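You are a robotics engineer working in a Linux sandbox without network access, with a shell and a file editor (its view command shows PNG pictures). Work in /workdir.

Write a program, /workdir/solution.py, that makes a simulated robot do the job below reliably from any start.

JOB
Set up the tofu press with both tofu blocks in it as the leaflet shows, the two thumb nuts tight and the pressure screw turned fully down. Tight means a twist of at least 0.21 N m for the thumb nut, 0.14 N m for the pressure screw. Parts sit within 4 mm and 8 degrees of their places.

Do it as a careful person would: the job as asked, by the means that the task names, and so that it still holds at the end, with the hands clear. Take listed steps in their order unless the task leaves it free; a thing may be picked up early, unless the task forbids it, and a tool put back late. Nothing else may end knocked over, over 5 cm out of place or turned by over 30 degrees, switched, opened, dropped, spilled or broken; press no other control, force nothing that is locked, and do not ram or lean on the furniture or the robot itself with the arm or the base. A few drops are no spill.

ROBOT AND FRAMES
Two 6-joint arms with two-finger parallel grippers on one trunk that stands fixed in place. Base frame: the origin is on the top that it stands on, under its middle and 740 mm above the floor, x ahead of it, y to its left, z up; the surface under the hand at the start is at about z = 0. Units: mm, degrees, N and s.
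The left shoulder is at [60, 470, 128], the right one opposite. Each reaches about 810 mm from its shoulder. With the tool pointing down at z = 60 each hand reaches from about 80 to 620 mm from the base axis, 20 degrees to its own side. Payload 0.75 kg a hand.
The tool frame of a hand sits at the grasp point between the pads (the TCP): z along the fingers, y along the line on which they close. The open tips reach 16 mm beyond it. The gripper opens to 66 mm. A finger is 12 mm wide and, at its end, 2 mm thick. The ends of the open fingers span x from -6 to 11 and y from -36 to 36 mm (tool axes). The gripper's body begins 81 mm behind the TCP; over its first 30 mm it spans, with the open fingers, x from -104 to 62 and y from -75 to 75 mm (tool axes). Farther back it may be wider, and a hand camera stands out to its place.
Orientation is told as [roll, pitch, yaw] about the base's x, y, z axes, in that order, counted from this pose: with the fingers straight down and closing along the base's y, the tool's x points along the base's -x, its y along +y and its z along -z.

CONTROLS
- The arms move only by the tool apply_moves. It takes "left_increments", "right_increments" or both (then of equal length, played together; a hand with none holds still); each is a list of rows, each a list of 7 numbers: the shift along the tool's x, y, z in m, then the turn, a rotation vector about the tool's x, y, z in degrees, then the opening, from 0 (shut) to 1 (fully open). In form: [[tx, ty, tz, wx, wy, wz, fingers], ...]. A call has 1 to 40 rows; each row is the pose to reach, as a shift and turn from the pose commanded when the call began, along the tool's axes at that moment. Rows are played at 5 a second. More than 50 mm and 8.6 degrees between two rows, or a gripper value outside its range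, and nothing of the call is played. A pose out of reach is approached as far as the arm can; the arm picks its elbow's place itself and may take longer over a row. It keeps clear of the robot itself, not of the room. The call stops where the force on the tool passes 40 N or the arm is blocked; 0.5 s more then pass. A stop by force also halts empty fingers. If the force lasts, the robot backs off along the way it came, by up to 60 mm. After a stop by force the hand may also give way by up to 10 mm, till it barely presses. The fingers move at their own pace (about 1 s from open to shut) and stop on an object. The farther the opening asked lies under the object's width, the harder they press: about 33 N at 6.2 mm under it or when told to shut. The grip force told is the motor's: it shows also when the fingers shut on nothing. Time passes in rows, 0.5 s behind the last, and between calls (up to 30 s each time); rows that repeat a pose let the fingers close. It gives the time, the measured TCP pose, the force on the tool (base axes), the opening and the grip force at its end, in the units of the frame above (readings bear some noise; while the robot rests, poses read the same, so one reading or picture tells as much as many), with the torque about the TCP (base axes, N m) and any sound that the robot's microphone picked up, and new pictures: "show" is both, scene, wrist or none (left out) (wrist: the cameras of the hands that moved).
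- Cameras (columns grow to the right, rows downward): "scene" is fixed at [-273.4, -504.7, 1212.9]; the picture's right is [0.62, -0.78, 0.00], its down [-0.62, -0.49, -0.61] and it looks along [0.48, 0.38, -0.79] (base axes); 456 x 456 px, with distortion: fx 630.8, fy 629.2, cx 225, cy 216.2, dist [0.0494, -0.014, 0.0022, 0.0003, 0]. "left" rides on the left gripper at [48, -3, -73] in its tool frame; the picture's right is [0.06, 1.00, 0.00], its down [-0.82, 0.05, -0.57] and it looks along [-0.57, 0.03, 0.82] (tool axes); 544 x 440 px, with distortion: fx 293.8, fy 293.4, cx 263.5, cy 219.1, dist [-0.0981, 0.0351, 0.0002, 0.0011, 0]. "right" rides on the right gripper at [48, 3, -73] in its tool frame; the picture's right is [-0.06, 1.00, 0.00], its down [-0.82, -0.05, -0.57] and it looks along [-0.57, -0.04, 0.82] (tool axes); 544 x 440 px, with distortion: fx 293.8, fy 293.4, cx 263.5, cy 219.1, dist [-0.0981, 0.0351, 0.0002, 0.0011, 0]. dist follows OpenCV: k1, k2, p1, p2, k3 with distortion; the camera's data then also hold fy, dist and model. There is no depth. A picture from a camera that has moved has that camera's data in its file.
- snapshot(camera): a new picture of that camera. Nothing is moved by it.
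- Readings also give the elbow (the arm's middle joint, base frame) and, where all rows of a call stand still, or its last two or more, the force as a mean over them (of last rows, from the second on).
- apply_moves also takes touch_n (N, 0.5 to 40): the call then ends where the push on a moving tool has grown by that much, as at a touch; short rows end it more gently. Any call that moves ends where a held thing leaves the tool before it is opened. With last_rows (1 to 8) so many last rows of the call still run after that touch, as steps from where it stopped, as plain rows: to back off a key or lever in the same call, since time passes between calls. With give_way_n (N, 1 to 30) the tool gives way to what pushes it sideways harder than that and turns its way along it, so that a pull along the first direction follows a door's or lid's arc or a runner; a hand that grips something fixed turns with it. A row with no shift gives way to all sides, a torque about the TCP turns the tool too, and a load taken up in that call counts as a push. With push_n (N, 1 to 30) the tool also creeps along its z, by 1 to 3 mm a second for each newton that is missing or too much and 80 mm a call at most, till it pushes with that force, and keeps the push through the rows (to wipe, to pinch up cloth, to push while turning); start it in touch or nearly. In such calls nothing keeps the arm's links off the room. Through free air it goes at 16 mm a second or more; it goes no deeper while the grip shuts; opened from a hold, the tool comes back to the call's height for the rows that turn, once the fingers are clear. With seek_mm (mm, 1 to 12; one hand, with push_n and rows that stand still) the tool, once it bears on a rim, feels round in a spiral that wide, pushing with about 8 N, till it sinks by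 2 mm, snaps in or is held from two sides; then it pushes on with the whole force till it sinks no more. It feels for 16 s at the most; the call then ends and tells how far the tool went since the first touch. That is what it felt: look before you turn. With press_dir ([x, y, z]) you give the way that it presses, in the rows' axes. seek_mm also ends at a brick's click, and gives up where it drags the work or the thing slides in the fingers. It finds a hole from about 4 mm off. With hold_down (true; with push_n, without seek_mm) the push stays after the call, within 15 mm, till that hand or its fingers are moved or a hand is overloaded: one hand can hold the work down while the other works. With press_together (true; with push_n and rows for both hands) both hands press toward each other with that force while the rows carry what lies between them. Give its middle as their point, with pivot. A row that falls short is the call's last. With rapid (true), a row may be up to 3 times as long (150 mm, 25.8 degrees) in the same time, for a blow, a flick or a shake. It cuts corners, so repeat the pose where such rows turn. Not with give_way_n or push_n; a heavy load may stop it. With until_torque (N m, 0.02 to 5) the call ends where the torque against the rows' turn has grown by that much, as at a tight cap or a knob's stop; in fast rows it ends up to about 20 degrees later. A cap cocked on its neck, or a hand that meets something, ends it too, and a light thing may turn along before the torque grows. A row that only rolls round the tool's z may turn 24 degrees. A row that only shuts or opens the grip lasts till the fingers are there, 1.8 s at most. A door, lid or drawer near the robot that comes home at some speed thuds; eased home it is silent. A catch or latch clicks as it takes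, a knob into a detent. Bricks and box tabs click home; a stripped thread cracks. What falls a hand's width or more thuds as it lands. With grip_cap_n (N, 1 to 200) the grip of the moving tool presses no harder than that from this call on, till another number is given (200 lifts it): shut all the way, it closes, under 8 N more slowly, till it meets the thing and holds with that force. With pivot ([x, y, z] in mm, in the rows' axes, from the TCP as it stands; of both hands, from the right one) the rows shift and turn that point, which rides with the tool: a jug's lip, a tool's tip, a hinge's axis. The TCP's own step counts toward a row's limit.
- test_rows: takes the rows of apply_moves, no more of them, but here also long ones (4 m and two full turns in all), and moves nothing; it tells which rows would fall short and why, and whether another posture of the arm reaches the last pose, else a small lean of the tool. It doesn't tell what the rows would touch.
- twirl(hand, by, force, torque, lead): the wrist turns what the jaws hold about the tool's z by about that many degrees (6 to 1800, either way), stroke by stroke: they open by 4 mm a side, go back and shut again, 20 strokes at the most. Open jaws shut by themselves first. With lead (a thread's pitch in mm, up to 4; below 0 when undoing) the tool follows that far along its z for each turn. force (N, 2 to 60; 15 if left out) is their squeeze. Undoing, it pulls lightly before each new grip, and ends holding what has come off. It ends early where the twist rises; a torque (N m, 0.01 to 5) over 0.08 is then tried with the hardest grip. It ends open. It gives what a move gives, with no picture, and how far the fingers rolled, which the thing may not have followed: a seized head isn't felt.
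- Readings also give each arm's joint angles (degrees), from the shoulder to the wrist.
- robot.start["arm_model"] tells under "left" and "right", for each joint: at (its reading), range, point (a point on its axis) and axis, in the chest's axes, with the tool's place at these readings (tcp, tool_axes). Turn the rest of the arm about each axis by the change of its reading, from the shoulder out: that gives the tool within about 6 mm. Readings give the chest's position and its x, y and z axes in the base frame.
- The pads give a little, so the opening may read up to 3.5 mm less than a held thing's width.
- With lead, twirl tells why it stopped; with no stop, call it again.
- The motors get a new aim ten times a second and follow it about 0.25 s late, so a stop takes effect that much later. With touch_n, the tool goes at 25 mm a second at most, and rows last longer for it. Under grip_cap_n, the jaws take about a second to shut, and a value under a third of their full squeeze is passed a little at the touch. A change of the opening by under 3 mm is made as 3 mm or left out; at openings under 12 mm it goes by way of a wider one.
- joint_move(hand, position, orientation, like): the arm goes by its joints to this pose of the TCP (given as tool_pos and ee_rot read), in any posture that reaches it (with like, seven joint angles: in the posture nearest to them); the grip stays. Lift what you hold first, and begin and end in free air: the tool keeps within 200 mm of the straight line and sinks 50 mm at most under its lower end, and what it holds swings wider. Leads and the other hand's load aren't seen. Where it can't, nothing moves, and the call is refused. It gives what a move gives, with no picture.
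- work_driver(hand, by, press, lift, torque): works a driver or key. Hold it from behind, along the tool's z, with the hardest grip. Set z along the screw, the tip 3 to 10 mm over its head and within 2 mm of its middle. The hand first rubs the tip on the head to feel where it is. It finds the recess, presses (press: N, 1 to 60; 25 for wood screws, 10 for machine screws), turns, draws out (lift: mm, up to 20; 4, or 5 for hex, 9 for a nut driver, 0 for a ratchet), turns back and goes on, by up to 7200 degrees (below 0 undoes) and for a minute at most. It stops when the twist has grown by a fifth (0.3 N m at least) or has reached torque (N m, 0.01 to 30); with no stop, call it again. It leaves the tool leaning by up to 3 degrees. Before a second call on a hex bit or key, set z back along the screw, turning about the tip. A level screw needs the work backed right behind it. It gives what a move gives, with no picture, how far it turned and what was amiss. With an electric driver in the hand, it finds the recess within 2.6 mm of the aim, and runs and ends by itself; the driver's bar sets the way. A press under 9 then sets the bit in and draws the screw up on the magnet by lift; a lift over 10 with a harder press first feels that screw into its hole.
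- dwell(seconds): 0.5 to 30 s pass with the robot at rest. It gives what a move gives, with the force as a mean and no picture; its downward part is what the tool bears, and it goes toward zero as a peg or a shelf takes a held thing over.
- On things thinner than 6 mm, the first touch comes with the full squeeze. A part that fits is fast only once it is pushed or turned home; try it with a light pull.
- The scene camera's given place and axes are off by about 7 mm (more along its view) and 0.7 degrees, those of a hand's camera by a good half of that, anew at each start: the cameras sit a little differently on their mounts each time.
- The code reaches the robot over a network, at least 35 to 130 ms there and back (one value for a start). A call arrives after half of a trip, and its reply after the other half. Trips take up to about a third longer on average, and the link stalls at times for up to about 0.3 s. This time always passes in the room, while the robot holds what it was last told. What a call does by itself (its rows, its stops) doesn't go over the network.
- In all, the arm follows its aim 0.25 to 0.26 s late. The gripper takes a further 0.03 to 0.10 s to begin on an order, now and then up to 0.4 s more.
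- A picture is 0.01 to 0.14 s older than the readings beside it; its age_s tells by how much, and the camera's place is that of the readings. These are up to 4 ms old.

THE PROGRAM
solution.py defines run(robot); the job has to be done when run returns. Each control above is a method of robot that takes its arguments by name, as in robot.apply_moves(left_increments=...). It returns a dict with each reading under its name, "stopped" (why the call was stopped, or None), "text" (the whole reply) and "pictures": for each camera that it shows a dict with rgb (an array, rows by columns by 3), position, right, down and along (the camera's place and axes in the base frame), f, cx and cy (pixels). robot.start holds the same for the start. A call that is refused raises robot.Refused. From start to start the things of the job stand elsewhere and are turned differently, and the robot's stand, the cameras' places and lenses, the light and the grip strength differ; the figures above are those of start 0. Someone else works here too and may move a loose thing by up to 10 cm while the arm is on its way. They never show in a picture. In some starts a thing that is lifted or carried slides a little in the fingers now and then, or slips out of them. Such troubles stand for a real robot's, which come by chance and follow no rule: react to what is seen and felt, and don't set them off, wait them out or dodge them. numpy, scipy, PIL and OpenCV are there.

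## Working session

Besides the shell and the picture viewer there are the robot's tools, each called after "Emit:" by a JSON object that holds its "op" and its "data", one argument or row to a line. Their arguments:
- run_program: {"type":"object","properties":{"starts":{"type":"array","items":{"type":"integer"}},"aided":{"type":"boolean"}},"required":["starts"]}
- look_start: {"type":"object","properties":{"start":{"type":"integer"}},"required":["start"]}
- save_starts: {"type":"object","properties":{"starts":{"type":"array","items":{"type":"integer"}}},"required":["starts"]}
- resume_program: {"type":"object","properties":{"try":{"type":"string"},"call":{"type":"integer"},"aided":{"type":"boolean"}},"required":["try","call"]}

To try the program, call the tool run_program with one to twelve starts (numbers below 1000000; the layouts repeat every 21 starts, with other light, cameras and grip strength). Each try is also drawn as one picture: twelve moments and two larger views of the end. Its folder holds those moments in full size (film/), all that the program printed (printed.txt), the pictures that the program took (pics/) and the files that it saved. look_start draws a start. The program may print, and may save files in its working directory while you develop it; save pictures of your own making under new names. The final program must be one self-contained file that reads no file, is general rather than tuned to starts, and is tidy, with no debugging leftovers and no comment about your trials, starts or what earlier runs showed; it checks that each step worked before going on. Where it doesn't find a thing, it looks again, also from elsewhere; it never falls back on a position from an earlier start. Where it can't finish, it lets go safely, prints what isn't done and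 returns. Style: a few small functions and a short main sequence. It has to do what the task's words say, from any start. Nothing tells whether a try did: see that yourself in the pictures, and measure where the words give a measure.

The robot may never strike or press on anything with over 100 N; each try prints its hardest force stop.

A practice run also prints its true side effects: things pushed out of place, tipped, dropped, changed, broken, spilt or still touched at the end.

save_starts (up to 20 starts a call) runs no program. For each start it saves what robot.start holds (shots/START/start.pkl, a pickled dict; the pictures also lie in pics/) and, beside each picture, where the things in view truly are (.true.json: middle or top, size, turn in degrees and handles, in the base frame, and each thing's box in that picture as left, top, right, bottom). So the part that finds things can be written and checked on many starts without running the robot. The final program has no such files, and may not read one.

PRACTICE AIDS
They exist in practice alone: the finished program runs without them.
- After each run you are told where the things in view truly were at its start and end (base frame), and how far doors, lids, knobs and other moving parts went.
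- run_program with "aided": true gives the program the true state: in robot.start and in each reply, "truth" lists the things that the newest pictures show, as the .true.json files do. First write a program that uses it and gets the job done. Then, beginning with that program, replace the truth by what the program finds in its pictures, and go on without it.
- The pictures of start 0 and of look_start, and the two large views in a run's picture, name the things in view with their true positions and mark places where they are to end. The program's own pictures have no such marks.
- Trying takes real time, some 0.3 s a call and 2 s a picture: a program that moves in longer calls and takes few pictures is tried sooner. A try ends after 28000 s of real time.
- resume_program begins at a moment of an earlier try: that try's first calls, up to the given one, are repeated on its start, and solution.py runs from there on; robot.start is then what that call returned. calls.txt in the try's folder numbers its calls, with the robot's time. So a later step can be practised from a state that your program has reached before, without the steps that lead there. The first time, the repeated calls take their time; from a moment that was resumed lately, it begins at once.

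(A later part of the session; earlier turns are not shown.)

```bash
cd /workdir && wc src/*.py && cat src/d_skills.py
```

```text
  219  1345 10311 src/a_geometry.py
  307  2063 16832 src/b_vision.py
  212  1280 10661 src/c_arm.py
  493  2755 21627 src/d_skills.py
  219   911  8281 src/e_job.py
 1450  8354 67712 total

# ---------------------------------------------------------------- getting about and looking

def finger_points(opening):
    sections = np.array([[-2.4, 7.4, 2.5, TIP], [-14, 14, 16, -15], [-22, 18, 28, -50]])
    cuts = np.concatenate([np.linspace(a, b, 7) for a, b in zip(sections, sections[1:])])
    return np.array([[x, side * (opening / 2 + y), z] for *xs, thick, z in cuts
                     for x in np.linspace(*xs, 4) for y in (0, thick) for side in (1, -1)])


def clearance(arm, tool, opening, skip=()):
    """Room between the hand at this pose, with what it holds, and all that is known."""
    fingers, body = apply(tool, finger_points(opening)), apply(tool, HAND.points[::8])
    room = [norm(np.r_[fingers, body][:, :2], axis=1).min() - 20, body[:, 2].min() - 15, fingers[:, 2].min() - 4]
    if arm.held:
        fingers = np.r_[fingers, apply(tool @ arm.held.local(), arm.held.shape.points)]
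    for part in arm.belief.parts:
        if part.known and part is not arm.held and part not in skip:
            into = inv(part.pose()) @ tool
            room += [part.shape.distance(apply(inv(part.pose()), fingers)).min(),
                     HAND.distance(apply(inv(into), part.shape.points)).min()]
    return min(room)


def overreach(tool):
    """How far the hand gets into the back of the bench, where the leaflet leans."""
    x, y, z = apply(tool, np.r_[finger_points(FULL), HAND.points]).T
    return max(np.minimum(x - z / 2 - 490, y + 250).max(), 0)


def raised(pose, height):
    return twist(z=max(height - pose[2, 3], 0)) @ pose


def travel(arm, goal, lowest=110.):
    """Goes to goal, passing over whatever stands in between."""
    start, step = arm.pose(), 25. if arm.held else 45.
    if norm((goal - start)[:2, 3]) < 30 and norm(between(start, goal)[3:]) < 20:
        return arm.move(goal, step=step)
    for height in np.arange(lowest, 280, 20):
        up, over = raised(start, height), raised(goal, height)
        path = arm.line(arm.aim(up), arm.aim(over), 45)
        if all(clearance(arm, arm.chain(joints)[-1], arm.opening) > 16 for joints in path[1:-1]):
            break
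    arm.move(up, over, goal, step=step)


def viewpoint(arm, spot, height, roll=0.):
    """A pose from which the camera sees the spot, leaning no more than the reach demands."""
    way = heading(np.subtract(spot, arm.shoulder[:2]))
    for lean in range(0, 61, 6):
        pose = (twist(*spot, rz=way) @ twist(ry=-lean) @ twist(z=height, rz=roll)
                @ DOWN @ twist(x=.17 * height))
        if arm.reaches(pose, 560):
            break
    return pose


def see(arm, *parts):
    """Takes a picture; tells for each part if it is about where it was thought to be."""
    view = arm.look()
    return [part.known and observe(arm, view, part) for part in parts]


# Nothing else looks like the base, while many a dark patch looks like the screw.
BENEFIT = {BASE: .14, SCREW: -.04}


def best_find(arm, view, part, rests, middle, allowed):
    return max((search(arm, view, part.shape, rest, middle, allowed) for rest in rests), key=lambda find: find.rating)


def believe(arm, view, part, find, least):
    """Takes a find for the part if it is rated well enough and its edges fit."""
    if find.rating + BENEFIT.get(part.shape, 0) > least:
        part.put(find.pose, slack=find.slack)
        if not observe(arm, view, part):
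            part.anchor = None
    return part.known


def spot(arm, view, part, middle, least, close=False):
    """Searches a picture for a part; gives a place that is worth a closer look if it can't be sure."""
    def allowed(grid):
        trunk, shoulder, aside = (norm(grid - at, axis=1) for at in (0, arm.shoulder[:2], middle))
        free = (trunk > 70) & (shoulder > 115) & (shoulder < 720) & (aside < (70 if close else 330))
        for other in arm.belief.parts:
            if other.known and other is not arm.held and {part.shape, other.shape} != {SCREW, HOLDER}:
                level = np.full(len(grid), apply(other.pose(), other.shape.spots)[:, 2].mean())
                free &= (other.shape.distance(apply(inv(other.pose()), np.c_[grid, level])) > 7) | (part.shape is BASE)
        return free

    find = best_find(arm, view, part, RESTS.get(part.shape, [Rest(twist(z=4))]), middle, allowed)
    if part.shape is BASE and part.lost_at is not None and (inv(part.lost_at) @ find.pose)[0, 0] < 0:
        find = find._replace(pose=find.pose @ twist(rz=180))
    whole = view.free[view.cells(apply(inv(arm.camera()) @ find.pose, part.shape.points))].mean() > .8
    if (whole or close) and believe(arm, view, part, find, least):
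        return None
    return find.pose[:2, 3] if find.rating + BENEFIT.get(part.shape, 0) > .6 else None


def look_closely(arm, part, hint, roll, least):
    poses = [viewpoint(arm, hint, height, roll) for height in (260, 230, 190, 150, 120)]
    safe = [pose for pose in poses if arm.reaches(pose) and not overreach(pose)]
    roomy = [pose for pose in safe if clearance(arm, pose, FULL) > 25 and part.shape is not BASE]
    if safe:
        travel(arm, (safe[:2] + roomy)[-1], 200)
        spot(arm, arm.look(), part, hint, least, close=True)


def locate(arm, wanted, places, others=()):
    """Looks from one place after another till the wanted part is found, noting others on the way."""
    places = places if wanted.lost_at is None else [wanted.lost_at[:2, 3], *places]
    arm.grip = FULL
    for least, roll, height in ((.72, 0, 260), (.69, 60, 200), (.66, -60, 230)):
        for middle in places:
            travel(arm, viewpoint(arm, middle, height, roll), 200)
            view, hints = arm.look(), {}
            for part in sorted(dict.fromkeys([wanted, *others]), key=lambda part: not part.known):
                if part.anchor is None:
                    hints[part] = spot(arm, view, part, middle, 1 if part is wanted and part.shape is SCREW else .73)
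                elif not part.carrier:
                    observe(arm, view, part)
            if hints.get(wanted) is not None:
                look_closely(arm, wanted, hints[wanted], roll, least)
            if wanted.known:
                return
    raise Failed(f'the {wanted.name} is nowhere to be seen')


def park(arm):
    travel(arm, twist(260, .9 * arm.shoulder[1], 260) @ DOWN, 200)


# ---------------------------------------------------------------- taking and placing

def from_above(depth, x=0., sides=(0,), turns=(0, 180)):
    """Grasps with the fingertips at this height of the part."""
    return [twist(rz=turn) @ twist(x, side, depth + TIP) @ DOWN for turn in turns for side in sides]


def by_head(slants):
    """Grasps of the screw's head from behind, the camera on the side of the shaft."""
    return Grip([twist(rz=turn) @ twist(ry=-slant) @ DOWN @ twist(-2, 0, 7.5 - TIP)
                 for slant in slants for turn in range(0, 360, 9)], 38, 52, room=3)


def by_shaft(pose):
    """Grasps of a lying screw's shaft that go so deep that it may be level or lean on its tip."""
    tips = twist(*apply(pose, -33 * UP)[:2], pose[2, 3] - 16, rz=heading(pose[:, 2]))
    return Grip([inv(pose) @ tips @ twist(ry=lean) @ DOWN @ twist(z=-TIP, rz=roll)
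                 for lean in (-16, -8, 0, 8) for roll in (0, 180)], 9.5, 24)


ROUND = range(0, 360, 15)
# Wobble is how far a part may turn as the fingers shut; slack, how it may slide in them later.
Grip = namedtuple('Grip', 'grasps width opening play force wobble slack room',
                  defaults=[3, 200, .6, (2.5, .5, 2.5, 2, 4, 2), -25])
GRIPS = {
    PAN: Grip(from_above(10.5, -25, (40.5, -40.5)), 2, 18, 1.2, wobble=.9, slack=(2.5, .3, 2.5, .5, 1, .5)),
    MOLD: Grip(from_above(48, 0, (32.75, -32.75)), 4.5, 20, wobble=1.8),
    TOFU: Grip(from_above(29, 1), 49, 66, 5, 3.3, wobble=1.8),
    PLATE: Grip(from_above(16, 2, turns=(90, 270)), 25.5, 40),
    BAR: Grip(from_above(8.5), 32, 45),
    WASHER: Grip(from_above(-1.5, 2, turns=(-12, 0, 12, 168, 180, 192)), 24, 36),
    NUT: Grip(from_above(8.7, 2, turns=range(15, 360, 30)), 28, 44),
    SCREW: by_head((35, 55))}
STEEPLY = by_head((35, 55, 65, 75))


class Cramped(Failed):
    """There is no room for the hand."""


def ease(arm, tool, opening, skip=(), least=-25):
    """Rates a pose of the tool by the room around it and by how little the wrist has to roll."""
    if not arm.reaches(tool, 603):
        return -np.inf
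    room = min(8, *(clearance(arm, tool @ twist(z=-back), opening, skip) for back in (0, 50)))
    room -= overreach(tool) / 5
    *_, forearm, bend, wrist = arm.aim(tool)
    return room - (abs(forearm) + abs(wrist)) / 90 - max(35 - bend, 0) / 8 if room > least else -np.inf


def best_of(arm, choices):
    """Among choices of a rating, a pose of the tool and an option, the best option that the robot allows."""
    for rating, tool, option in sorted(choices, key=lambda choice: -choice[0]):
        if np.isfinite(rating) and arm.allows(tool @ twist(z=4)):
            return option
    raise Cramped(f'the {arm.side} arm has no way to reach there')


def grips(arm):
    return abs(arm.opening - arm.hold.width + .5) < arm.hold.play


def pinch(arm, part, hold):
    arm.hold = hold
    arm.fingers(0, grip_cap_n=hold.force)
    arm.fingers(0)
    if not grips(arm):
        raise Failed(f'the fingers shut to {arm.opening:.0f} mm on the {part.name}')


def reach_for(arm, part, grasp, hold):
    """Comes up to the part, looking twice on the way, and shuts the fingers on it."""
    others = [other for other in arm.belief.parts if other is not part and other.known
              and norm((other.pose() - part.pose())[:2, 3]) < 110]
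    for back, arm.grip in ((62, FULL), (26, hold.opening + 6)):
        expected = part.pose()
        travel(arm, expected @ grasp @ twist(z=-back))
        if not see(arm, part, *others)[0] or norm((part.pose() - expected)[:3, 3]) > 12:
            part.lose()
            raise Failed(f'the {part.name} is no longer there')
    goal, arm.grip = part.pose() @ grasp, hold.opening
    part.missed_with.append(goal[:3, 1])
    if not arm.glide(goal, way=goal[:3, 2]) and norm(between(arm.pose(), goal)[:3]) > 5:
        raise Failed(f'the fingers could not get round the {part.name}')
    pinch(arm, part, hold)
    part.missed_with.pop()


def take(arm, part, *holds):
    def choice(hold, grasp):
        tool = part.pose() @ grasp
        upright = 8 * grasp[2, 2] ** 2 - 8 * abs(tool[2, 1])
        missed = sum(4 * (tool[:3, 1] @ way) ** 4 for way in part.missed_with)
        return ease(arm, tool, hold.opening, [part], hold.room) + upright - missed, tool, (hold, grasp)

    hold, grasp = best_of(arm, [choice(hold, grasp) for hold in holds for grasp in hold.grasps])
    try:
        reach_for(arm, part, grasp, hold)
    except Failed:
        if part.known and not part.carrier:
            part.lose()
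        raise
    x, _, z, _, pitch, _ = between(arm.pose(), part.pose() @ grasp)
    part.put(twist(x, 0, z, ry=pitch) @ inv(grasp), (.4, .2, .3, *[hold.wobble] * 3), arm, hold.slack)
    arm.held, part.taken_with = part, arm.pose()
    arm.move(twist(z=40) @ arm.pose(), step=15)
    check_held(arm)


def check_held(arm, *marks):
    """Looks at the held part; tells if any of these other parts is seen too."""
    *shown, held = see(arm, *marks, arm.held)
    if not (held and grips(arm)):
        raise Failed(f'the {arm.held.name} is not seen in the fingers')
    return any(shown)


def release(arm):
    part, arm.held = arm.held, None
    part.put(part.pose())
    arm.fingers(max(arm.hold.width + 10, 16))
    arm.fingers(arm.grip)


def put_back(arm):
    """Sets a held part down where it was taken, to be looked for anew."""
    part = arm.held
    if part is None:
        return
    if grips(arm) or arm.opening > arm.hold.width:
        travel(arm, twist(z=30) @ part.taken_with)
        arm.glide(part.taken_with)
    release(arm)
    part.lose()
    arm.move(twist(z=50) @ arm.pose(), step=15, free=False)


def lay_handily(arm, screw, spots):
    """Moves a screw that lies awkwardly to one of these free spots, turned so that its head is easy to take."""
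    def choice(tool):
        head = tool @ screw.local()
        taking = twist(*head[:3, 3], rz=heading(head[:, 2])) @ twist(ry=35) @ DOWN @ twist(z=-9)
        return ease(arm, tool, arm.hold.opening) + max(ease(arm, taking, STEEPLY.opening), -20), tool, tool

    take(arm, screw, STEEPLY, by_shaft(screw.pose()))
    lying = twist(*-screw.pose()[:3, 3]) @ arm.pose()
    screw.taken_with = best_of(arm, [choice(twist(*spot, 25, rz=turn) @ lying) for spot in spots for turn in ROUND])
    put_back(arm)


# Marks are the parts to steer by, the base first. The seat is a pose on the carrier;
# entry is the height over it at which the rim is met.
Place = namedtuple('Place', 'marks carrier seat entry')


def seated(place):
    return place.carrier.pose() @ place.seat


def seek_on_press(arm, part, place):
    """Looks for a lost part on the press itself: on the bed, on its seat or on the rim over that."""
    def allowed(grid):
        twins = [other.pose()[:2, 3] for other in arm.belief.parts if other.known and other.shape is part.shape]
        return np.all([norm(grid - middle, axis=1) < 120] + [norm(grid - at, axis=1) > 15 for at in twins], 0)

    middle, seat = place.marks[0].pose()[:2, 3], seated(place)[2, 3]
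    rests = [Rest(twist(z=z), slack=(4, 4, 3, 3, 3, 5)) for z in (BED, seat, seat + place.entry)]
    for roll in (0, 80, -60):
        travel(arm, viewpoint(arm, middle, 230, roll), 200)
        if believe(arm, view := arm.look(), part, best_find(arm, view, part, rests, middle, allowed), .66):
            return
    raise Failed(f'the {part.name} is nowhere to be seen')


def height_of(part, place):
    return (part.pose() - seated(place))[2, 3]


def over(arm, place, height):
    """The tool pose that holds the part at this height over its seat."""
    return twist(z=height) @ seated(place) @ inv(arm.held.local())


def best_way_round(arm, place):
    """Turns the seat so that the hand has room and its camera faces the marks."""
    def choice(turned):
        tool = over(arm, turned, place.entry + 10)
        blind = max(apply(inv(tool), place.marks[0].pose()[:3, 3])[0], 0) / 15
        wound = max(arm.aim(tool)[5] + 20, 0) / 10 * (arm.held.shape in TURNING)
        return ease(arm, tool, arm.opening) - (blind + wound) * (tool[2, 2] < -.9), tool, turned

    turns = ROUND if arm.held.shape in (WASHER, NUT, SCREW) else (0, 180)
    return best_of(arm, [choice(place._replace(seat=place.seat @ twist(rz=turn))) for turn in turns])


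def lower(arm, place, height, trims=0):
    """Lowers the held part toward this height over its seat and tells how high it then is."""
    goal, foot = over(arm, place, height), apply(arm.held.local(), UP * arm.held.shape.points[:, 2].min())
    arm.glide(goal, foot)
    for _ in range(trims):
        if norm(arm.miss(goal, foot)[:2]) > .8:
            arm.steer(goal, foot, -UP, 0)
    return height_of(arm.held, place)


def line_up(arm, place):
    """Brings the held part just over the rim, looking twice on the way."""
    place.marks[0].loosen(.2)
    aslant = over(arm, place, 0)[2, 2] > -.9
    travel(arm, over(arm, place, place.entry + 38) @ twist(z=-15 * aslant, ry=28 * aslant))
    if not check_held(arm, *place.marks):
        arm.move(twist(z=70) @ arm.pose())
        arm.move(arm.pose() @ twist(y=np.copysign(60, arm.held.local()[1, 3])))
        if not check_held(arm, *place.marks):
            place.marks[0].lose()
            raise Failed(f'the {place.carrier.name} is not where it was')
        travel(arm, over(arm, place, place.entry + 38))
    arm.move(over(arm, place, place.entry + 22))
    lower(arm, place, place.entry + 6)
    check_held(arm, *place.marks)


def attempts(arm, place):
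    """Lines the held part up again and again, feeling around its place after the first tries."""
    place = best_way_round(arm, place)
    for aside in (0, 0, 1.5, 1.5):
        aimed = place._replace(seat=place.seat @ twist(*aside * unit(RANDOM.normal(size=2))))
        line_up(arm, aimed)
        yield place, aimed
        arm.held.loosen(1)
        arm.move(twist(z=20) @ arm.pose(), free=False)
    name = arm.held.name
    put_back(arm)
    raise Failed(f'the {name} does not go in')


def centre_mold(arm, place):
    """Shifts the mold back to the middle of the base by the plate that is held inside it."""
    (base, mold), aim = place.marks, over(arm, place, 4)
    for _ in range(6):
        off = (mold.pose() - base.pose())[:2, 3]
        if norm(off) < 1.6:
            return
        aim = twist(*-unit(off) * min(norm(off), 3)) @ aim
        arm.move(aim, free=False)
        mold.loosen(1)
        check_held(arm, base, mold)


def insert(arm, place, drop=0.):
    """Lowers the held part past the rim and lets it go at this height over its seat."""
    for place, aimed in attempts(arm, place):
        if lower(arm, aimed, place.entry - 6) > place.entry - 2.5:
            continue
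        if arm.held.shape is PLATE:
            centre_mold(arm, place)
        lower(arm, place, drop, 2)
        see(arm, arm.held)
        if height_of(arm.held, place) < (place.entry + drop) / 2:
            release(arm)
            arm.move(arm.pose() @ twist(z=-45), step=20, free=False)
            return place


def offset(arm, part, place):
    """Looks how far the part is off its seat."""
    place.marks[0].loosen(.2)
    free = np.array([.3, .3, 1, .3, .3, 1]) if part.shape in TURNING else np.ones(6)
    part.put(place.seat, free * (1.5, 1.5, .7, .3, .3, 1.5), place.carrier, 3 * free)
    arm.fingers(FULL)
    for back in (0, 50):
        if back:
            arm.move(arm.pose() @ twist(z=-back))
        if see(arm, *place.marks, part)[-1]:
            return between(seated(place), part.pose())
    part.lose()
    raise Failed(f'the {part.name} is not in its place')


TOLERANCES = {TOFU: (9, 12, 20), MOLD: (2.2, 3.5, 3), NUT: (3, 1.5, 3), SCREW: (3, 1.5, 3)}


def confirm(arm, part, place):
    aside, above, askew = TOLERANCES.get(part.shape, (3, 3.5, 3))
    off = offset(arm, part, place)
    if norm(off[:2]) > aside or off[2] > above or norm(off[3:5]) > askew:
        raise Failed(f'the {part.name} does not sit right')
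    if part.shape is TOFU:
        part.put(place.seat, np.ones(6), place.carrier)
    part.slack = np.array([1, 1, .1, .1, .1, 1]) * (1.5 if part.shape in (MOLD, TOFU, PLATE) else .3)


# ---------------------------------------------------------------- threads

STROKE, RUBBING = 160, .09
FIRM = {NUT: .33, SCREW: .46}
TURNING = {NUT: Grip(from_above(2.5, turns=ROUND), 28, 48, force=16),
           SCREW: Grip(from_above(-6, turns=ROUND), 38, 58, force=16)}


def start_nut(arm, place):
    """Sets the held nut on its stud, turns it, and lets go once it withstands a light pull."""
    for place, aimed in attempts(arm, place):
        lower(arm, aimed, place.entry - 7)
        arm.roll(STROKE, until_torque=.15)
        before = arm.pose()
        arm.move(twist(z=7) @ before, free=False)
        if (arm.pose() - before)[2, 3] < 3:
            arm.move(before, free=False)
            release(arm)
            arm.move(twist(z=25) @ arm.pose(), free=False)
            return


def regrip(arm, part, place, hard):
    """Takes the nut or screw anew with the wrist wound back: lightly on the wrist's axis, or hard with mid pad."""
    hold, height = TURNING[part.shape], height_of(part, place)
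    arm.grip, grasp = hold.opening, hold.grasps[0]
    upright = seated(place) @ twist(z=height + 22) @ grasp
    arm.move(upright @ twist(rz=heading((inv(upright) @ arm.pose())[:, 0])), free=False)
    arm.roll(-STROKE / 2 if hard else -STROKE)
    place.marks[0].loosen(.3)
    part.put(twist(z=height) @ place.seat, (.4, .4, 2, .3, .3, 15), place.carrier, (1, 1, 4, 1, 1, 1))
    if not see(arm, *place.marks, part)[-1]:
        raise Failed(f'the {part.name} is not seen on its thread')
    axis = twist(*part.pose()[:3, 3] + UP * grasp[2, 3]) @ DOWN
    goal = axis @ twist(rz=heading((inv(axis) @ arm.pose())[:, 0])) @ twist(x=-1.7 * hard)
    if not arm.glide(goal) and arm.miss(goal, ORIGIN)[2] < -5:
        raise Failed(f'the fingers could not get round the {part.name}')
    pinch(arm, part, hold._replace(force=200) if hard else hold)


def strain(arm, firm):
    """Turns on in small steps till the twist is firm or the pads slide off; gives the most that was borne."""
    most = 0.
    for _ in range(32):
        most = max(most, arm.roll(arm.command[5] + 1.5)[arm.side + '_moment'][2] - RUBBING)
        if most > firm or arm.opening < arm.hold.width - 2.5:
            break
    return most


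def tighten(arm, part, place, torque):
    """Turns a nut or screw down, stroke by stroke, until it is on its seat and has borne this torque."""
    hold, firm, snug, borne = TURNING[part.shape], FIRM[part.shape], False, [0]
    tools = seated(place) @ twist(z=height_of(part, place) + 22) @ hold.grasps
    travel(arm, best_of(arm, [(ease(arm, tool, hold.opening, [part]), tool, tool) for tool in tools]))
    for _ in range(20):
        regrip(arm, part, place, snug)
        if snug:
            borne.append(strain(arm, firm))
            snug = borne[-1] > .12
        else:
            snug = bool(arm.roll(STROKE - 10, 24 if height_of(part, place) > 2.5 else 10, until_torque=.12)['stopped'])
        arm.fingers(hold.opening)
        if borne[-1] > firm or min(borne[-3:]) > torque + .04:
            arm.move(twist(z=40) @ arm.pose(), step=20, free=False)
            return confirm(arm, part, place)
    raise Failed(f'the {part.name} does not get tight')
```

```bash
cd /workdir && cat src/e_job.py
```

```text
# ---------------------------------------------------------------- the job

MIDDLE = ((300, 30), (230, -20), (380, 60))
TRAYS = {'left': ((350, 320), (430, 300), (260, 320), (350, 200), (350, 430)),
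         'right': ((350, -270), (450, -250), (230, -230), (400, -370), (420, -140), (150, -200))}
POST_GOALS = np.array([[147., -10], [330.7, -20]])


class Bench:
    def __init__(self, robot):
        belief = Belief()
        self.left, self.right = Arm(robot, 'left', belief), Arm(robot, 'right', belief)
        self.base, self.pan, self.mold, self.plate, self.bar, self.screw, self.holder = (
            Part(belief, *kind) for kind in (
                ('base', BASE), ('drip pan', PAN), ('mold', MOLD), ('pressing plate', PLATE),
                ('cross bar', BAR), ('pressure screw', SCREW), ('screw holder', HOLDER)))
        self.tofus, self.washers, self.nuts = (
            [Part(belief, *kind), Part(belief, *kind)] for kind in (
                ('tofu block', TOFU), ('washer', WASHER), ('thumb nut', NUT)))
        self.working = None
        self.stock = {self.left: [self.pan, self.mold, *self.tofus],
                      self.right: [self.plate, self.bar, *self.washers, *self.nuts, self.screw, self.holder]}


def study_base(arm, base, rolls):
    """Looks at the base from several sides, which also teaches the arm's errors."""
    locate(arm, base, MIDDLE)
    for roll in rolls:
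        travel(arm, viewpoint(arm, base.pose()[:2, 3], 215, roll), 200)
        check_base(arm, base)


def check_base(arm, base):
    if not see(arm, base)[0]:
        base.lose()
        raise Failed('the base is not where it was')


def posts_of(base):
    posts = apply(base.pose(), np.array([[-POST, 0, 0], [POST, 0, 0]]))[:, :2]
    return min(posts, posts[::-1], key=lambda pair: norm(pair - POST_GOALS, axis=1).sum())


def drag_post(arm, base, which):
    post = posts_of(base)[which]
    way = heading((post + POST_GOALS[which]) / 2 - arm.shoulder[:2])
    lean = twist(z=84, rz=way) @ twist(ry=-22) @ DOWN @ twist(-2, 0, -8)
    travel(arm, twist(*post, 95) @ lean, 200)
    check_base(arm, base)
    post = posts_of(base)[which]
    arm.grip = 40
    arm.move(twist(*post, 75) @ lean)
    arm.move(twist(*post, 14) @ lean, step=20)
    arm.glide(twist(*post) @ lean)
    arm.fingers(0, grip_cap_n=200)
    arm.fingers(0)
    if arm.opening > 9:
        goal, extra = twist(*POST_GOALS[which]) @ lean, np.zeros(6)
        for _ in range(6):
            arm.move(goal, step=12, free=False, extra=extra)
            if norm((arm.pose() - goal)[:2, 3]) < 3:
                break
            extra += .75 * (arm.aim(goal) - arm.joints)
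        arm.move(arm.pose(), free=False)
    arm.fingers(40)
    arm.fingers(FULL)
    base.put(twist(*((arm.pose() @ inv(lean))[:2, 3] - post) / 2) @ base.pose())
    base.lose()
    arm.move(twist(z=100) @ arm.pose())
    locate(arm, base, MIDDLE)


def draw_base_near(arm, base, tolerance):
    """Drags the base by its posts to where both arms reach it from above."""
    which = 0
    for _ in range(10):
        misses = norm(posts_of(base) - POST_GOALS, axis=1)
        if misses.max() < tolerance:
            return
        which = which if misses[which] > 6 else 1 - which
        drag_post(arm, base, which)
        which = 1 - which
    raise Failed('the base could not be drawn within reach')


def turn_to(bench, arm):
    """Makes this arm the one that works at the base, with the other one out of its way."""
    if not (bench.base.known and bench.working):
        bench.working = None
        for one in (bench.right, bench.left):
            put_back(one)
        park(bench.right)
        study_base(bench.left, bench.base, (70, -50))
        if bench.bar.carrier is not bench.base:
            draw_base_near(bench.left, bench.base, 35 if bench.pan.carrier is bench.base else 9)
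        bench.working = bench.left
    if bench.working is not arm:
        park(bench.working)
        study_base(arm, bench.base, (0, 80, -60))
        bench.working = arm


def fetch(bench, arm, part, place, hold=None):
    if not part.known:
        try:
            locate(arm, part, TRAYS[arm.side] + MIDDLE, bench.stock[arm])
        except Failed:
            seek_on_press(arm, part, place)
    if arm.held is not part:
        take(arm, part, hold or GRIPS[part.shape])


def fetch_screw(bench, arm, place):
    """Takes the screw by its head, laying it somewhere else first if the hand has no room for that."""
    put_back(arm)
    if bench.screw.known:
        bench.screw.lose()
    try:
        fetch(bench, arm, bench.screw, place)
    except Cramped:
        lay_handily(arm, bench.screw, [part.taken_with[:2, 3] for part in (bench.plate, bench.bar)])
        fetch(bench, arm, bench.screw, place, STEEPLY)


def stack(bench, arm, part, place, drop=0.):
    turn_to(bench, arm)
    fetch(bench, arm, part, place)
    confirm(arm, part, insert(arm, place, drop))


def fasten(bench, part, place, torque):
    arm = bench.right
    turn_to(bench, arm)
    if not part.known or part is arm.held or norm((part.pose() - seated(place))[:2, 3]) > 5:
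        if part.shape is NUT:
            fetch(bench, arm, part, place)
            start_nut(arm, place)
        else:
            fetch_screw(bench, arm, place)
            insert(arm, place, 7)
    tighten(arm, part, place, torque)


def steps(b):
    """The steps of the leaflet, each with its name."""
    on_base, in_mold = partial(Place, [b.base], b.base), partial(Place, [b.base, b.mold], b.mold)
    on_stud, on_bar = (partial(Place, [b.base, b.bar], carrier) for carrier in (b.base, b.bar))
    left, right = partial(stack, b, b.left), partial(stack, b, b.right)
    return [
        ('base', lambda: turn_to(b, b.left)),
        ('drip pan', lambda: left(b.pan, on_base(twist(z=BED), 9))),
        ('mold', lambda: left(b.mold, on_base(twist(z=BED + PAN_FLOOR), 15))),
        ('first tofu block', lambda: left(b.tofus[0], in_mold(twist(26, 0, MOLD_FLOOR), 54), 10)),
        ('second tofu block', lambda: left(b.tofus[1], in_mold(twist(-26, 0, MOLD_FLOOR), 54), 10)),
        ('pressing plate', lambda: right(b.plate, in_mold(twist(z=MOLD_FLOOR + 40), 14))),
        ('cross bar', lambda: right(b.bar, on_base(twist(z=SHOULDER), 28.5))),
        ('first washer', lambda: right(b.washers[0], on_stud(twist(POST, 0, SHOULDER + 16.6), 12.5), 4)),
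        ('second washer', lambda: right(b.washers[1], on_stud(twist(-POST, 0, SHOULDER + 16.6), 12.5), 4)),
        ('first nut', lambda: fasten(b, b.nuts[0], on_bar(twist(POST, 0, 20), 8.5), .21)),
        ('second nut', lambda: fasten(b, b.nuts[1], on_bar(twist(-POST, 0, 20), 8.5), .21)),
        ('pressure screw', lambda: fasten(b, b.screw, on_bar(twist(z=42.5), 23), .14)),
    ]


def recover(arm):
    """Gets the hand clear, keeping a part only if it is still seen in the fingers."""
    if arm.held is None:
        arm.fingers(arm.opening + 12)
    if arm.pose()[2, 3] < 220:
        arm.move(twist(z=50) @ arm.pose(), step=15)
    if arm.held and not (grips(arm) and see(arm, arm.held)[0]):
        put_back(arm)


def review(bench):
    """Takes a fresh look at the press as far as it stands."""
    arm, base = bench.working, bench.base
    if arm and arm.held is None and base.known:
        arm.grip = FULL
        travel(arm, viewpoint(arm, base.pose()[:2, 3], 230), 200)
        base.loosen(1)
        check_base(arm, base)
        see(arm, bench.mold, bench.bar)


def succeeds(name, action, *arguments):
    try:
        action(*arguments)
    except Failed as why:
        print(f'{name}: {why}')
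        return False
    return True


def manage(bench, name, step):
    for _ in range(7):
        if succeeds(name, step):
            return True
        for arm in (bench.left, bench.right):
            succeeds(name, recover, arm)
        succeeds(name, review, bench)
    return False


def withdraw(arm):
    put_back(arm)
    arm.fingers(FULL)
    park(arm)


def run(robot):
    bench = Bench(robot)
    to_do = steps(bench)
    while to_do and manage(bench, *to_do[0]):
        del to_do[0]
    for arm in (bench.left, bench.right):
        succeeds('withdrawing', withdraw, arm)
    print('Not done: ' + ', '.join(name for name, _ in to_do) if to_do else 'The tofu press is set up.')
```

```bash
cd /workdir && cat src/b_vision.py
```

```text
# ---------------------------------------------------------------- pictures

TIP, FINGER_TINT = 16.6, (.09, 0, -.18)
FINGER = np.array([[13.8, 16, -15.4], [7.4, 1.9, 16.6], [7.4, 0, 16.6],
                   [-2.4, -.1, 16.6], [-17.8, 4.2, -25.4]])


class View:
    """One picture of a wrist camera; poses are counted in the camera's axes."""

    def __init__(self, picture):
        self.image = (picture['rgb'].astype(np.float32) / 255) ** 2.2
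        self.logs = np.log(cv2.GaussianBlur(picture['rgb'].astype(np.float32), (0, 0), .8) + 12)
        self.focal = np.array([picture['f'], picture.get('fy', picture['f'])])
        self.centre = np.array([picture['cx'], picture['cy']])
        self.lens = picture['dist']
        self.free = np.pad(np.ones(np.subtract(self.image.shape[:2], 8), np.uint8), 4)
        self.maps = {}

    def pixels(self, points):
        depth = np.maximum(points[..., 2], 1e-3)
        x, y = points[..., 0] / depth, points[..., 1] / depth
        r = np.minimum(x * x + y * y, 4)
        k1, k2, p1, p2, k3 = self.lens
        scale = 1 + r * (k1 + r * (k2 + r * k3)) + 2 * (p1 * y + p2 * x)
        return np.stack([x * scale + p2 * r, y * scale + p1 * r], -1) * self.focal + self.centre

    def cells(self, points):
        pixels = np.clip(self.pixels(points) + .5, 0, np.subtract(self.free.shape[::-1], 1))
        return pixels[..., 1].astype(int), pixels[..., 0].astype(int)

    def mask_fingers(self, mount, opening):
        corners = np.r_[[FINGER[0] + [0, 70, 0]], FINGER, [1.6 * FINGER[4] - .6 * FINGER[3]]]
        outline = np.concatenate([np.linspace(a, b, 6) for a, b in zip(corners, corners[1:])])
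        for side in (1, -1):
            pixels = self.pixels(apply(inv(mount), (outline + [0, opening / 2, 0]) * [1, side, 1]))
            pixels = np.r_[pixels, [[pixels[-1, 0], 2000], [pixels[0, 0], 2000]]].astype(np.int32)
            cv2.fillPoly(self.free, [pixels], 0)
            cv2.polylines(self.free, [pixels], True, 0, 7)

    def balance_colour(self):
        """Takes out the cast that the masked fingers show."""
        red, green, blue = np.median(self.logs[self.free == 0], 0)
        self.logs -= np.clip(.8 * (np.array([red, green, blue]) - green - FINGER_TINT), -.1, .1)

    def edges_within(self, reach):
        if reach not in self.maps:
            disc = cv2.getStructuringElement(cv2.MORPH_ELLIPSE, (2 * reach + 1,) * 2)
            self.maps[reach] = np.array([cv2.dilate(one, disc) for one in self.edges_within(0)]) if reach else self.edges()
        return self.maps[reach]

    def edges(self):
        """For sixteen directions, how surely such an edge runs through each pixel."""
        mean = self.logs.mean(2, keepdims=True)
        vivid = mean + 2.5 * (self.logs - mean)
        gx, gy = (cv2.Sobel(vivid, -1, *order, scale=1 / 8) for order in ((1, 0), (0, 1)))
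        ways = 1j * gx - gy
        doubled, rising = (ways ** 2).mean(2), ways.mean(2)
        sure = self.free / (abs(doubled) + .025 ** 2) / (abs(doubled) + 1e-9)
        turns = np.exp(-1j * np.pi / 8 * np.arange(16)).astype(np.complex64)
        return np.uint8([255 * sure * np.maximum((doubled * turn ** 2).real, 0) ** 2
                         * ((rising * turn).real > 0) for turn in turns])

    def brightness(self, points):
        return np.median(self.logs[..., 1][self.cells(points)], 1)

    def likeness(self, colour, points, unseen=0.):
        """How well the picture has this colour at each row of points, 0 to 1."""
        cells = self.cells(points)
        red, green, blue = np.moveaxis(self.logs[cells], -1, 0)
        off = (np.stack([green, red - green, blue - green], -1) - colour[0]) / colour[1]
        free = self.free[cells]
        return ((free / (1 + (off ** 2).sum(-1) / 6)).sum(1) + .75 * unseen) / (free.sum(1) + .75)

    def rate(self, sight, poses, reach, samples=150):
        """How well edges and colour fit the sight at each of these poses, 0 to 1."""
        thinned = slice(None, None, len(sight.points) // samples + 1)
        points = apply(poses, sight.points[thinned])
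        ahead = sight.tangents[thinned] @ poses[:, :3, :3].swapaxes(1, 2)
        way = ahead[..., :2] * points[..., 2:] - points[..., :2] * ahead[..., 2:]
        bins = np.rint(np.arctan2(way[..., 1], way[..., 0]) * 8 / np.pi).astype(int)
        cells, maps = self.cells(points), self.edges_within(reach)
        edges = np.maximum(maps[(bins % 16, *cells)], maps[((bins + 8) % 16, *cells)] * sight.doubts[thinned])
        free = self.free[cells]
        count = .85 * free.sum(1) + .15 * free.shape[1] + 1
        return .7 * (edges * free).sum(1) / 255 / count + .3 * self.likeness(sight.colour, apply(poses, sight.spots), .6)

    def polish(self, shape, pose, spread, covers=()):
        """The best rating and pose near this pose; spread is a covariance of the search."""
        root = np.linalg.cholesky(spread + 1e-6 * np.eye(6)).T
        scale, best = self.focal[0] / norm(pose[:3, 3]), np.zeros(6)
        blur = np.sqrt(np.trace(spread[:3, :3])) * scale / 3
        for width in (1, .5, .25, .15, .08):
            steps = best + RANDOM.normal(size=(300, 6)) * width * (np.arange(300) > 0)[:, None]
            sight = shape.seen_from(pose @ twist(*best @ root), covers)
            ratings = self.rate(sight, pose @ twists(steps @ root), int(min(blur * width, 6)))
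            best = steps[(ratings - .003 * (steps ** 2).sum(1)).argmax()]
        pose = pose @ twist(*best @ root)
        return self.rate(shape.seen_from(pose, covers), pose[None], 1 + int(1.6 * shape.blur * scale))[0], pose

    def edge_offsets(self, pixels, normals, doubts, reach):
        """Distance along each normal to the nearest clear edge, and that edge's contrast."""
        steps = np.arange(-reach - 1, reach + 1.01, .5)
        line = pixels[:, None] + steps[:, None] * normals[:, None]
        profile = sum(cv2.remap(self.image, np.float32(line + k * normals[:, None, ::-1] * [1, -1]),
                                None, cv2.INTER_CUBIC, borderMode=cv2.BORDER_REPLICATE)
                      for k in (-1, 0, 1))
        change = profile[:, 2:] - profile[:, :-2]
        slope = norm(change, axis=2) * np.where(change.sum(2) > 0, 1, doubts[:, None] ** 2)
        before, peak, after, steps = slope[:, :-2], slope[:, 1:-1], slope[:, 2:], steps[2:-2]
        contrast = peak / (norm(profile[:, 2:-2], axis=2) + .1) * ((peak >= before) & (peak > after))
        best = (np.sqrt(contrast) * np.exp(-(steps / reach) ** 2)).argmax(1)
        before, peak, after, contrast = (a[np.arange(len(best)), best]
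                                         for a in (before, peak, after, contrast))
        fine = (before - after) / np.minimum(before - 2 * peak + after, -1e-9)
        return steps[best] + np.clip(fine, -1, 1) / 4, contrast

    def fit(self, edges, blur, pose, expected, spread, reaches=(4, 3, 3, 3)):
        """Draws edges (points, tangents, doubts) onto those of the picture, starting at pose.

        Gives the pose, the edges' information matrix and gradient there, and the share that fits.
        """
        (points, tangents, doubts), stiffness = edges, inv(spread)
        noise = np.hypot(.3, blur * self.focal[0] / apply(pose, points)[:, 2])
        for reach in reaches:
            pixels = self.pixels(apply(pose, points))
            normals = unit(self.pixels(apply(pose, points + .1 * tangents)) - pixels)[:, ::-1] * [1, -1]
            offsets, contrast = self.edge_offsets(pixels, normals, doubts, reach)
            moved = self.pixels(apply(pose @ twists(.01 * np.eye(6)), points))
            slopes = ((moved - pixels) * normals).sum(-1).T / .01
            clear = np.minimum(contrast / .08, 1) ** 2
            step, pull = np.zeros(6), stiffness @ between(pose, expected)
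            for width in np.linspace(reach / 2, 0, 5):
                weights = clear / (1 + ((offsets - slopes @ step) / (noise + width)) ** 2)
                weighted = slopes.T * weights / noise ** 2 / (1 + weights.sum() / 20)
                step = np.linalg.solve(weighted @ slopes + stiffness, weighted @ offsets + pull)
            pose, offsets = pose @ twist(*step), offsets - slopes @ step
        return pose, weighted @ slopes, weighted @ offsets, np.mean(clear * (abs(offsets) < noise + .7))

    def find_mount(self, given, opening):
        """The camera's true place on the hand, from the outline of the open fingers."""
        pieces = [(np.linspace(.92 * FINGER[a] + .08 * FINGER[b], FINGER[b], 10), FINGER[b] - FINGER[a])
                  for a, b in ((1, 0), (3, 4))]
        pieces.append((np.linspace(FINGER[2], FINGER[3], 7)[1:-1], FINGER[3] - FINGER[2]))
        points = np.concatenate([line for line, _ in pieces]) + [0, opening / 2, 0]
        tangents = unit(np.concatenate([0 * line + way for line, way in pieces]))
        points, tangents = (np.r_[a, a * [1, -1, 1]] for a in (points, tangents))
        shifts = np.array(list(product(range(-10, 11), range(-10, 11), range(-20, 21, 2))))
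        placed = apply(inv(given), points) + shifts[:, None]
        outward = np.cross(placed.mean(0), tangents @ given[:3, :3])
        outward *= np.repeat([1, -1, -1, -1, 1, 1], [10, 10, 5] * 2)[:, None]
        inner, outer = (self.logs.mean(2)[self.cells(placed + s * .8 * unit(outward))] for s in (-1, 1))
        best = shifts[abs(np.clip(outer - inner, -.5, .5).sum(1)).argmax()]
        spread = np.diag(np.repeat([5., .2], 3) ** 2)
        edges = points, tangents, np.ones(len(points))
        return inv(self.fit(edges, .05, twist(*best) @ inv(given), inv(given), spread, (6, 3, 2))[0])


# ---------------------------------------------------------------- what is known

Match = namedtuple('Match', 'share rating points fit plain', defaults=[0])
Find = namedtuple('Find', 'rating pose slack')


class Belief:
    """A Kalman filter over the small errors of the arms and of the parts' poses."""

    def __init__(self):
        self.mean, self.spread, self.parts = np.zeros(0), np.zeros((0, 0)), []

    def add(self, sigmas):
        index = len(self.mean) + np.arange(len(sigmas))
        self.mean, self.spread = np.pad(self.mean, (0, len(index))), np.pad(self.spread, (0, len(index)))
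        self.forget(index, sigmas)
        return index

    def forget(self, index, sigmas, keep=0.):
        self.mean[index] *= keep
        self.spread[index] *= keep
        self.spread[:, index] *= keep
        self.spread[index, index] += (1 - keep ** 2) * np.square(sigmas)

    def slopes(self, function, mean, index):
        """A pose as a function of the errors, and its Jacobian."""
        pose, jacobian = function(mean), np.zeros((6, len(mean)))
        for k in index:
            jacobian[:, k] = between(pose, function(mean + .01 * (np.arange(len(mean)) == k))) / .01
        return pose, jacobian

    def update(self, function, index, measured, information, gradient):
        mean = self.mean
        for _ in range(3):
            pose, jacobian = self.slopes(function, mean, index)
            gain = self.spread @ jacobian.T @ inv(np.eye(6) + information @ jacobian @ self.spread @ jacobian.T)
            off = between(measured, pose) + jacobian @ (self.mean - mean)
            mean = self.mean + gain @ (gradient - information @ off)
        spread = self.spread - gain @ information @ jacobian @ self.spread
        self.mean, self.spread = mean, (spread + spread.T) / 2


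class Part:
    """A thing of the job: lying somewhere, held by an arm, or set on another part."""

    def __init__(self, belief, name, shape):
        self.belief, self.name, self.shape = belief, name, shape
        self.index, self.anchor, self.carrier = belief.add(np.ones(6)), None, None
        self.lost_at, self.taken_with, self.missed_with = None, None, []
        belief.parts.append(self)

    def put(self, anchor, sigmas=None, carrier=None, slack=LYING):
        """Takes anchor as the pose on the carrier; slack is how it may shift there by mishap."""
        self.anchor, self.carrier, self.slack = anchor, carrier, np.array(slack, float)
        self.pivot = twist(z=TIP - 4) if isinstance(carrier, Arm) else twist(*anchor[:3, 3])
        self.belief.forget(self.index, self.slack if sigmas is None else sigmas)

    @property
    def known(self):
        return self.anchor is not None and (not isinstance(self.carrier, Part) or self.carrier.known)

    def lose(self):
        self.lost_at, self.anchor, self.carrier = self.pose(), None, None

    def loosen(self, share):
        self.belief.spread[self.index, self.index] += (share * self.slack) ** 2

    def indices(self):
        return np.r_[self.index, self.carrier.indices()] if isinstance(self.carrier, Part) else self.index

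    def local(self, mean=None):
        errors = (self.belief.mean if mean is None else mean)[self.index]
        return self.pivot @ twist(*errors) @ inv(self.pivot) @ self.anchor

    def pose(self, mean=None):
        return self.carrier.pose(mean) @ self.local(mean) if self.carrier else self.local(mean)

    def look(self):
        squeezed = self.shape is TOFU and isinstance(self.carrier, Arm)
        return tofu_shape(round(self.carrier.opening)) if squeezed else self.shape


def observe(arm, view, part):
    """Corrects the belief by the part's edges; tells how plainly it shows about where it was, 0 if not at all."""
    belief, index = arm.belief, np.r_[arm.index, part.indices()]
    covers = [(other.look(), inv(arm.camera()) @ other.pose()) for other in belief.parts
              if other.known and other is not part]

    def relative(mean):
        return inv(arm.camera(mean)) @ part.pose(mean)

    def match_as(shape, spread):
        rating, pose = view.polish(shape, expected, 2 * spread, covers)
        sight = shape.seen_from(pose, covers)
        shown = view.free[view.cells(apply(pose, sight.points))] > 0
        if shown.sum() < 10 or rating < .48:
            return Match(0, rating, shown.sum(), None)
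        *fit, share = view.fit([values[shown] for values in sight[:3]], shape.blur, pose, expected, spread)
        return Match(share, rating, shown.sum(), fit)

    def match(spread):
        lit = match_as(part.look(), spread)
        shaded = match_as(part.look().in_shade(), spread) if lit.share < .75 else lit
        return (shaded if shaded.share > max(lit.share + .1, .65) else lit)._replace(plain=lit.rating)

    expected, jacobian = belief.slopes(relative, belief.mean, index)
    spread = jacobian @ belief.spread @ jacobian.T + 1e-4 * np.eye(6)
    slack = 4 * jacobian[:, part.index] * part.slack ** 2 @ jacobian[:, part.index].T
    best = match(spread)
    if best.share < .9:
        moved = match(spread + slack)
        clear = moved.share > .6 and moved.rating > .54 and moved.points > 20
        if clear and moved.share + moved.rating > best.share + best.rating + .1 + 4 / moved.points:
            best = moved
            part.loosen(2)
    if best.share <= .5:
        return 0
    belief.update(relative, index, *best.fit)
    return best.plain


def search(arm, view, shape, rest, middle, allowed):
    """The best rating and pose of a shape that rests in this way around middle, where allowed."""
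    into, step = inv(arm.camera()), max(2.5, shape.radius / 9)
    grid = np.array(list(product(np.arange(-260, 260, step), repeat=2))) + middle
    near = into @ twists(np.c_[grid, np.zeros((len(grid), 4))]) @ rest.pose
    spots, halo = apply(near, shape.spots), near[:, None, :3, 3] + np.pad(ring(rest.halo), ((0, 0), (0, 1)))
    stands_out = not rest.halo or view.brightness(halo) > view.brightness(spots) + .4
    grid = grid[allowed(grid) & stands_out & (view.likeness(shape.colour, spots) > .17)]
    reach = int(step * view.focal[0] / norm(apply(into, np.r_[middle, 0])) * .6 + .5)
    seeds = []
    for turn in rest.turns:
        poses = np.tile(twist(rz=turn) @ rest.pose, (len(grid), 1, 1))
        poses[:, :2, 3] += grid
        poses = into @ poses
        poses = poses[view.likeness(shape.colour, apply(poses, shape.spots)) > .25]
        if len(poses):
            ratings = np.concatenate([view.rate(shape.seen_from(some[len(some) // 2]), some, min(reach, 8), 60)
                                      for some in np.array_split(poses, len(poses) // 1500 + 1)])
            seeds += [(ratings[k], poses[k]) for k in np.argsort(-ratings)[:200 // len(rest.turns)]]
    picks = []
    for _, pose in sorted(seeds, key=lambda seed: -seed[0]):
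        if all(norm(between(pose, other)) > 4 * step for other in picks) and len(picks) < 8:
            picks.append(pose)
    spread = np.diag(np.square(rest.slack)) * (step / 5) ** 2
    rating, pose = max((view.polish(shape, pose, spread) for pose in picks),
                       key=lambda found: found[0], default=(0, np.eye(4)))
    return Find(rating, inv(into) @ pose, rest.slack)
```

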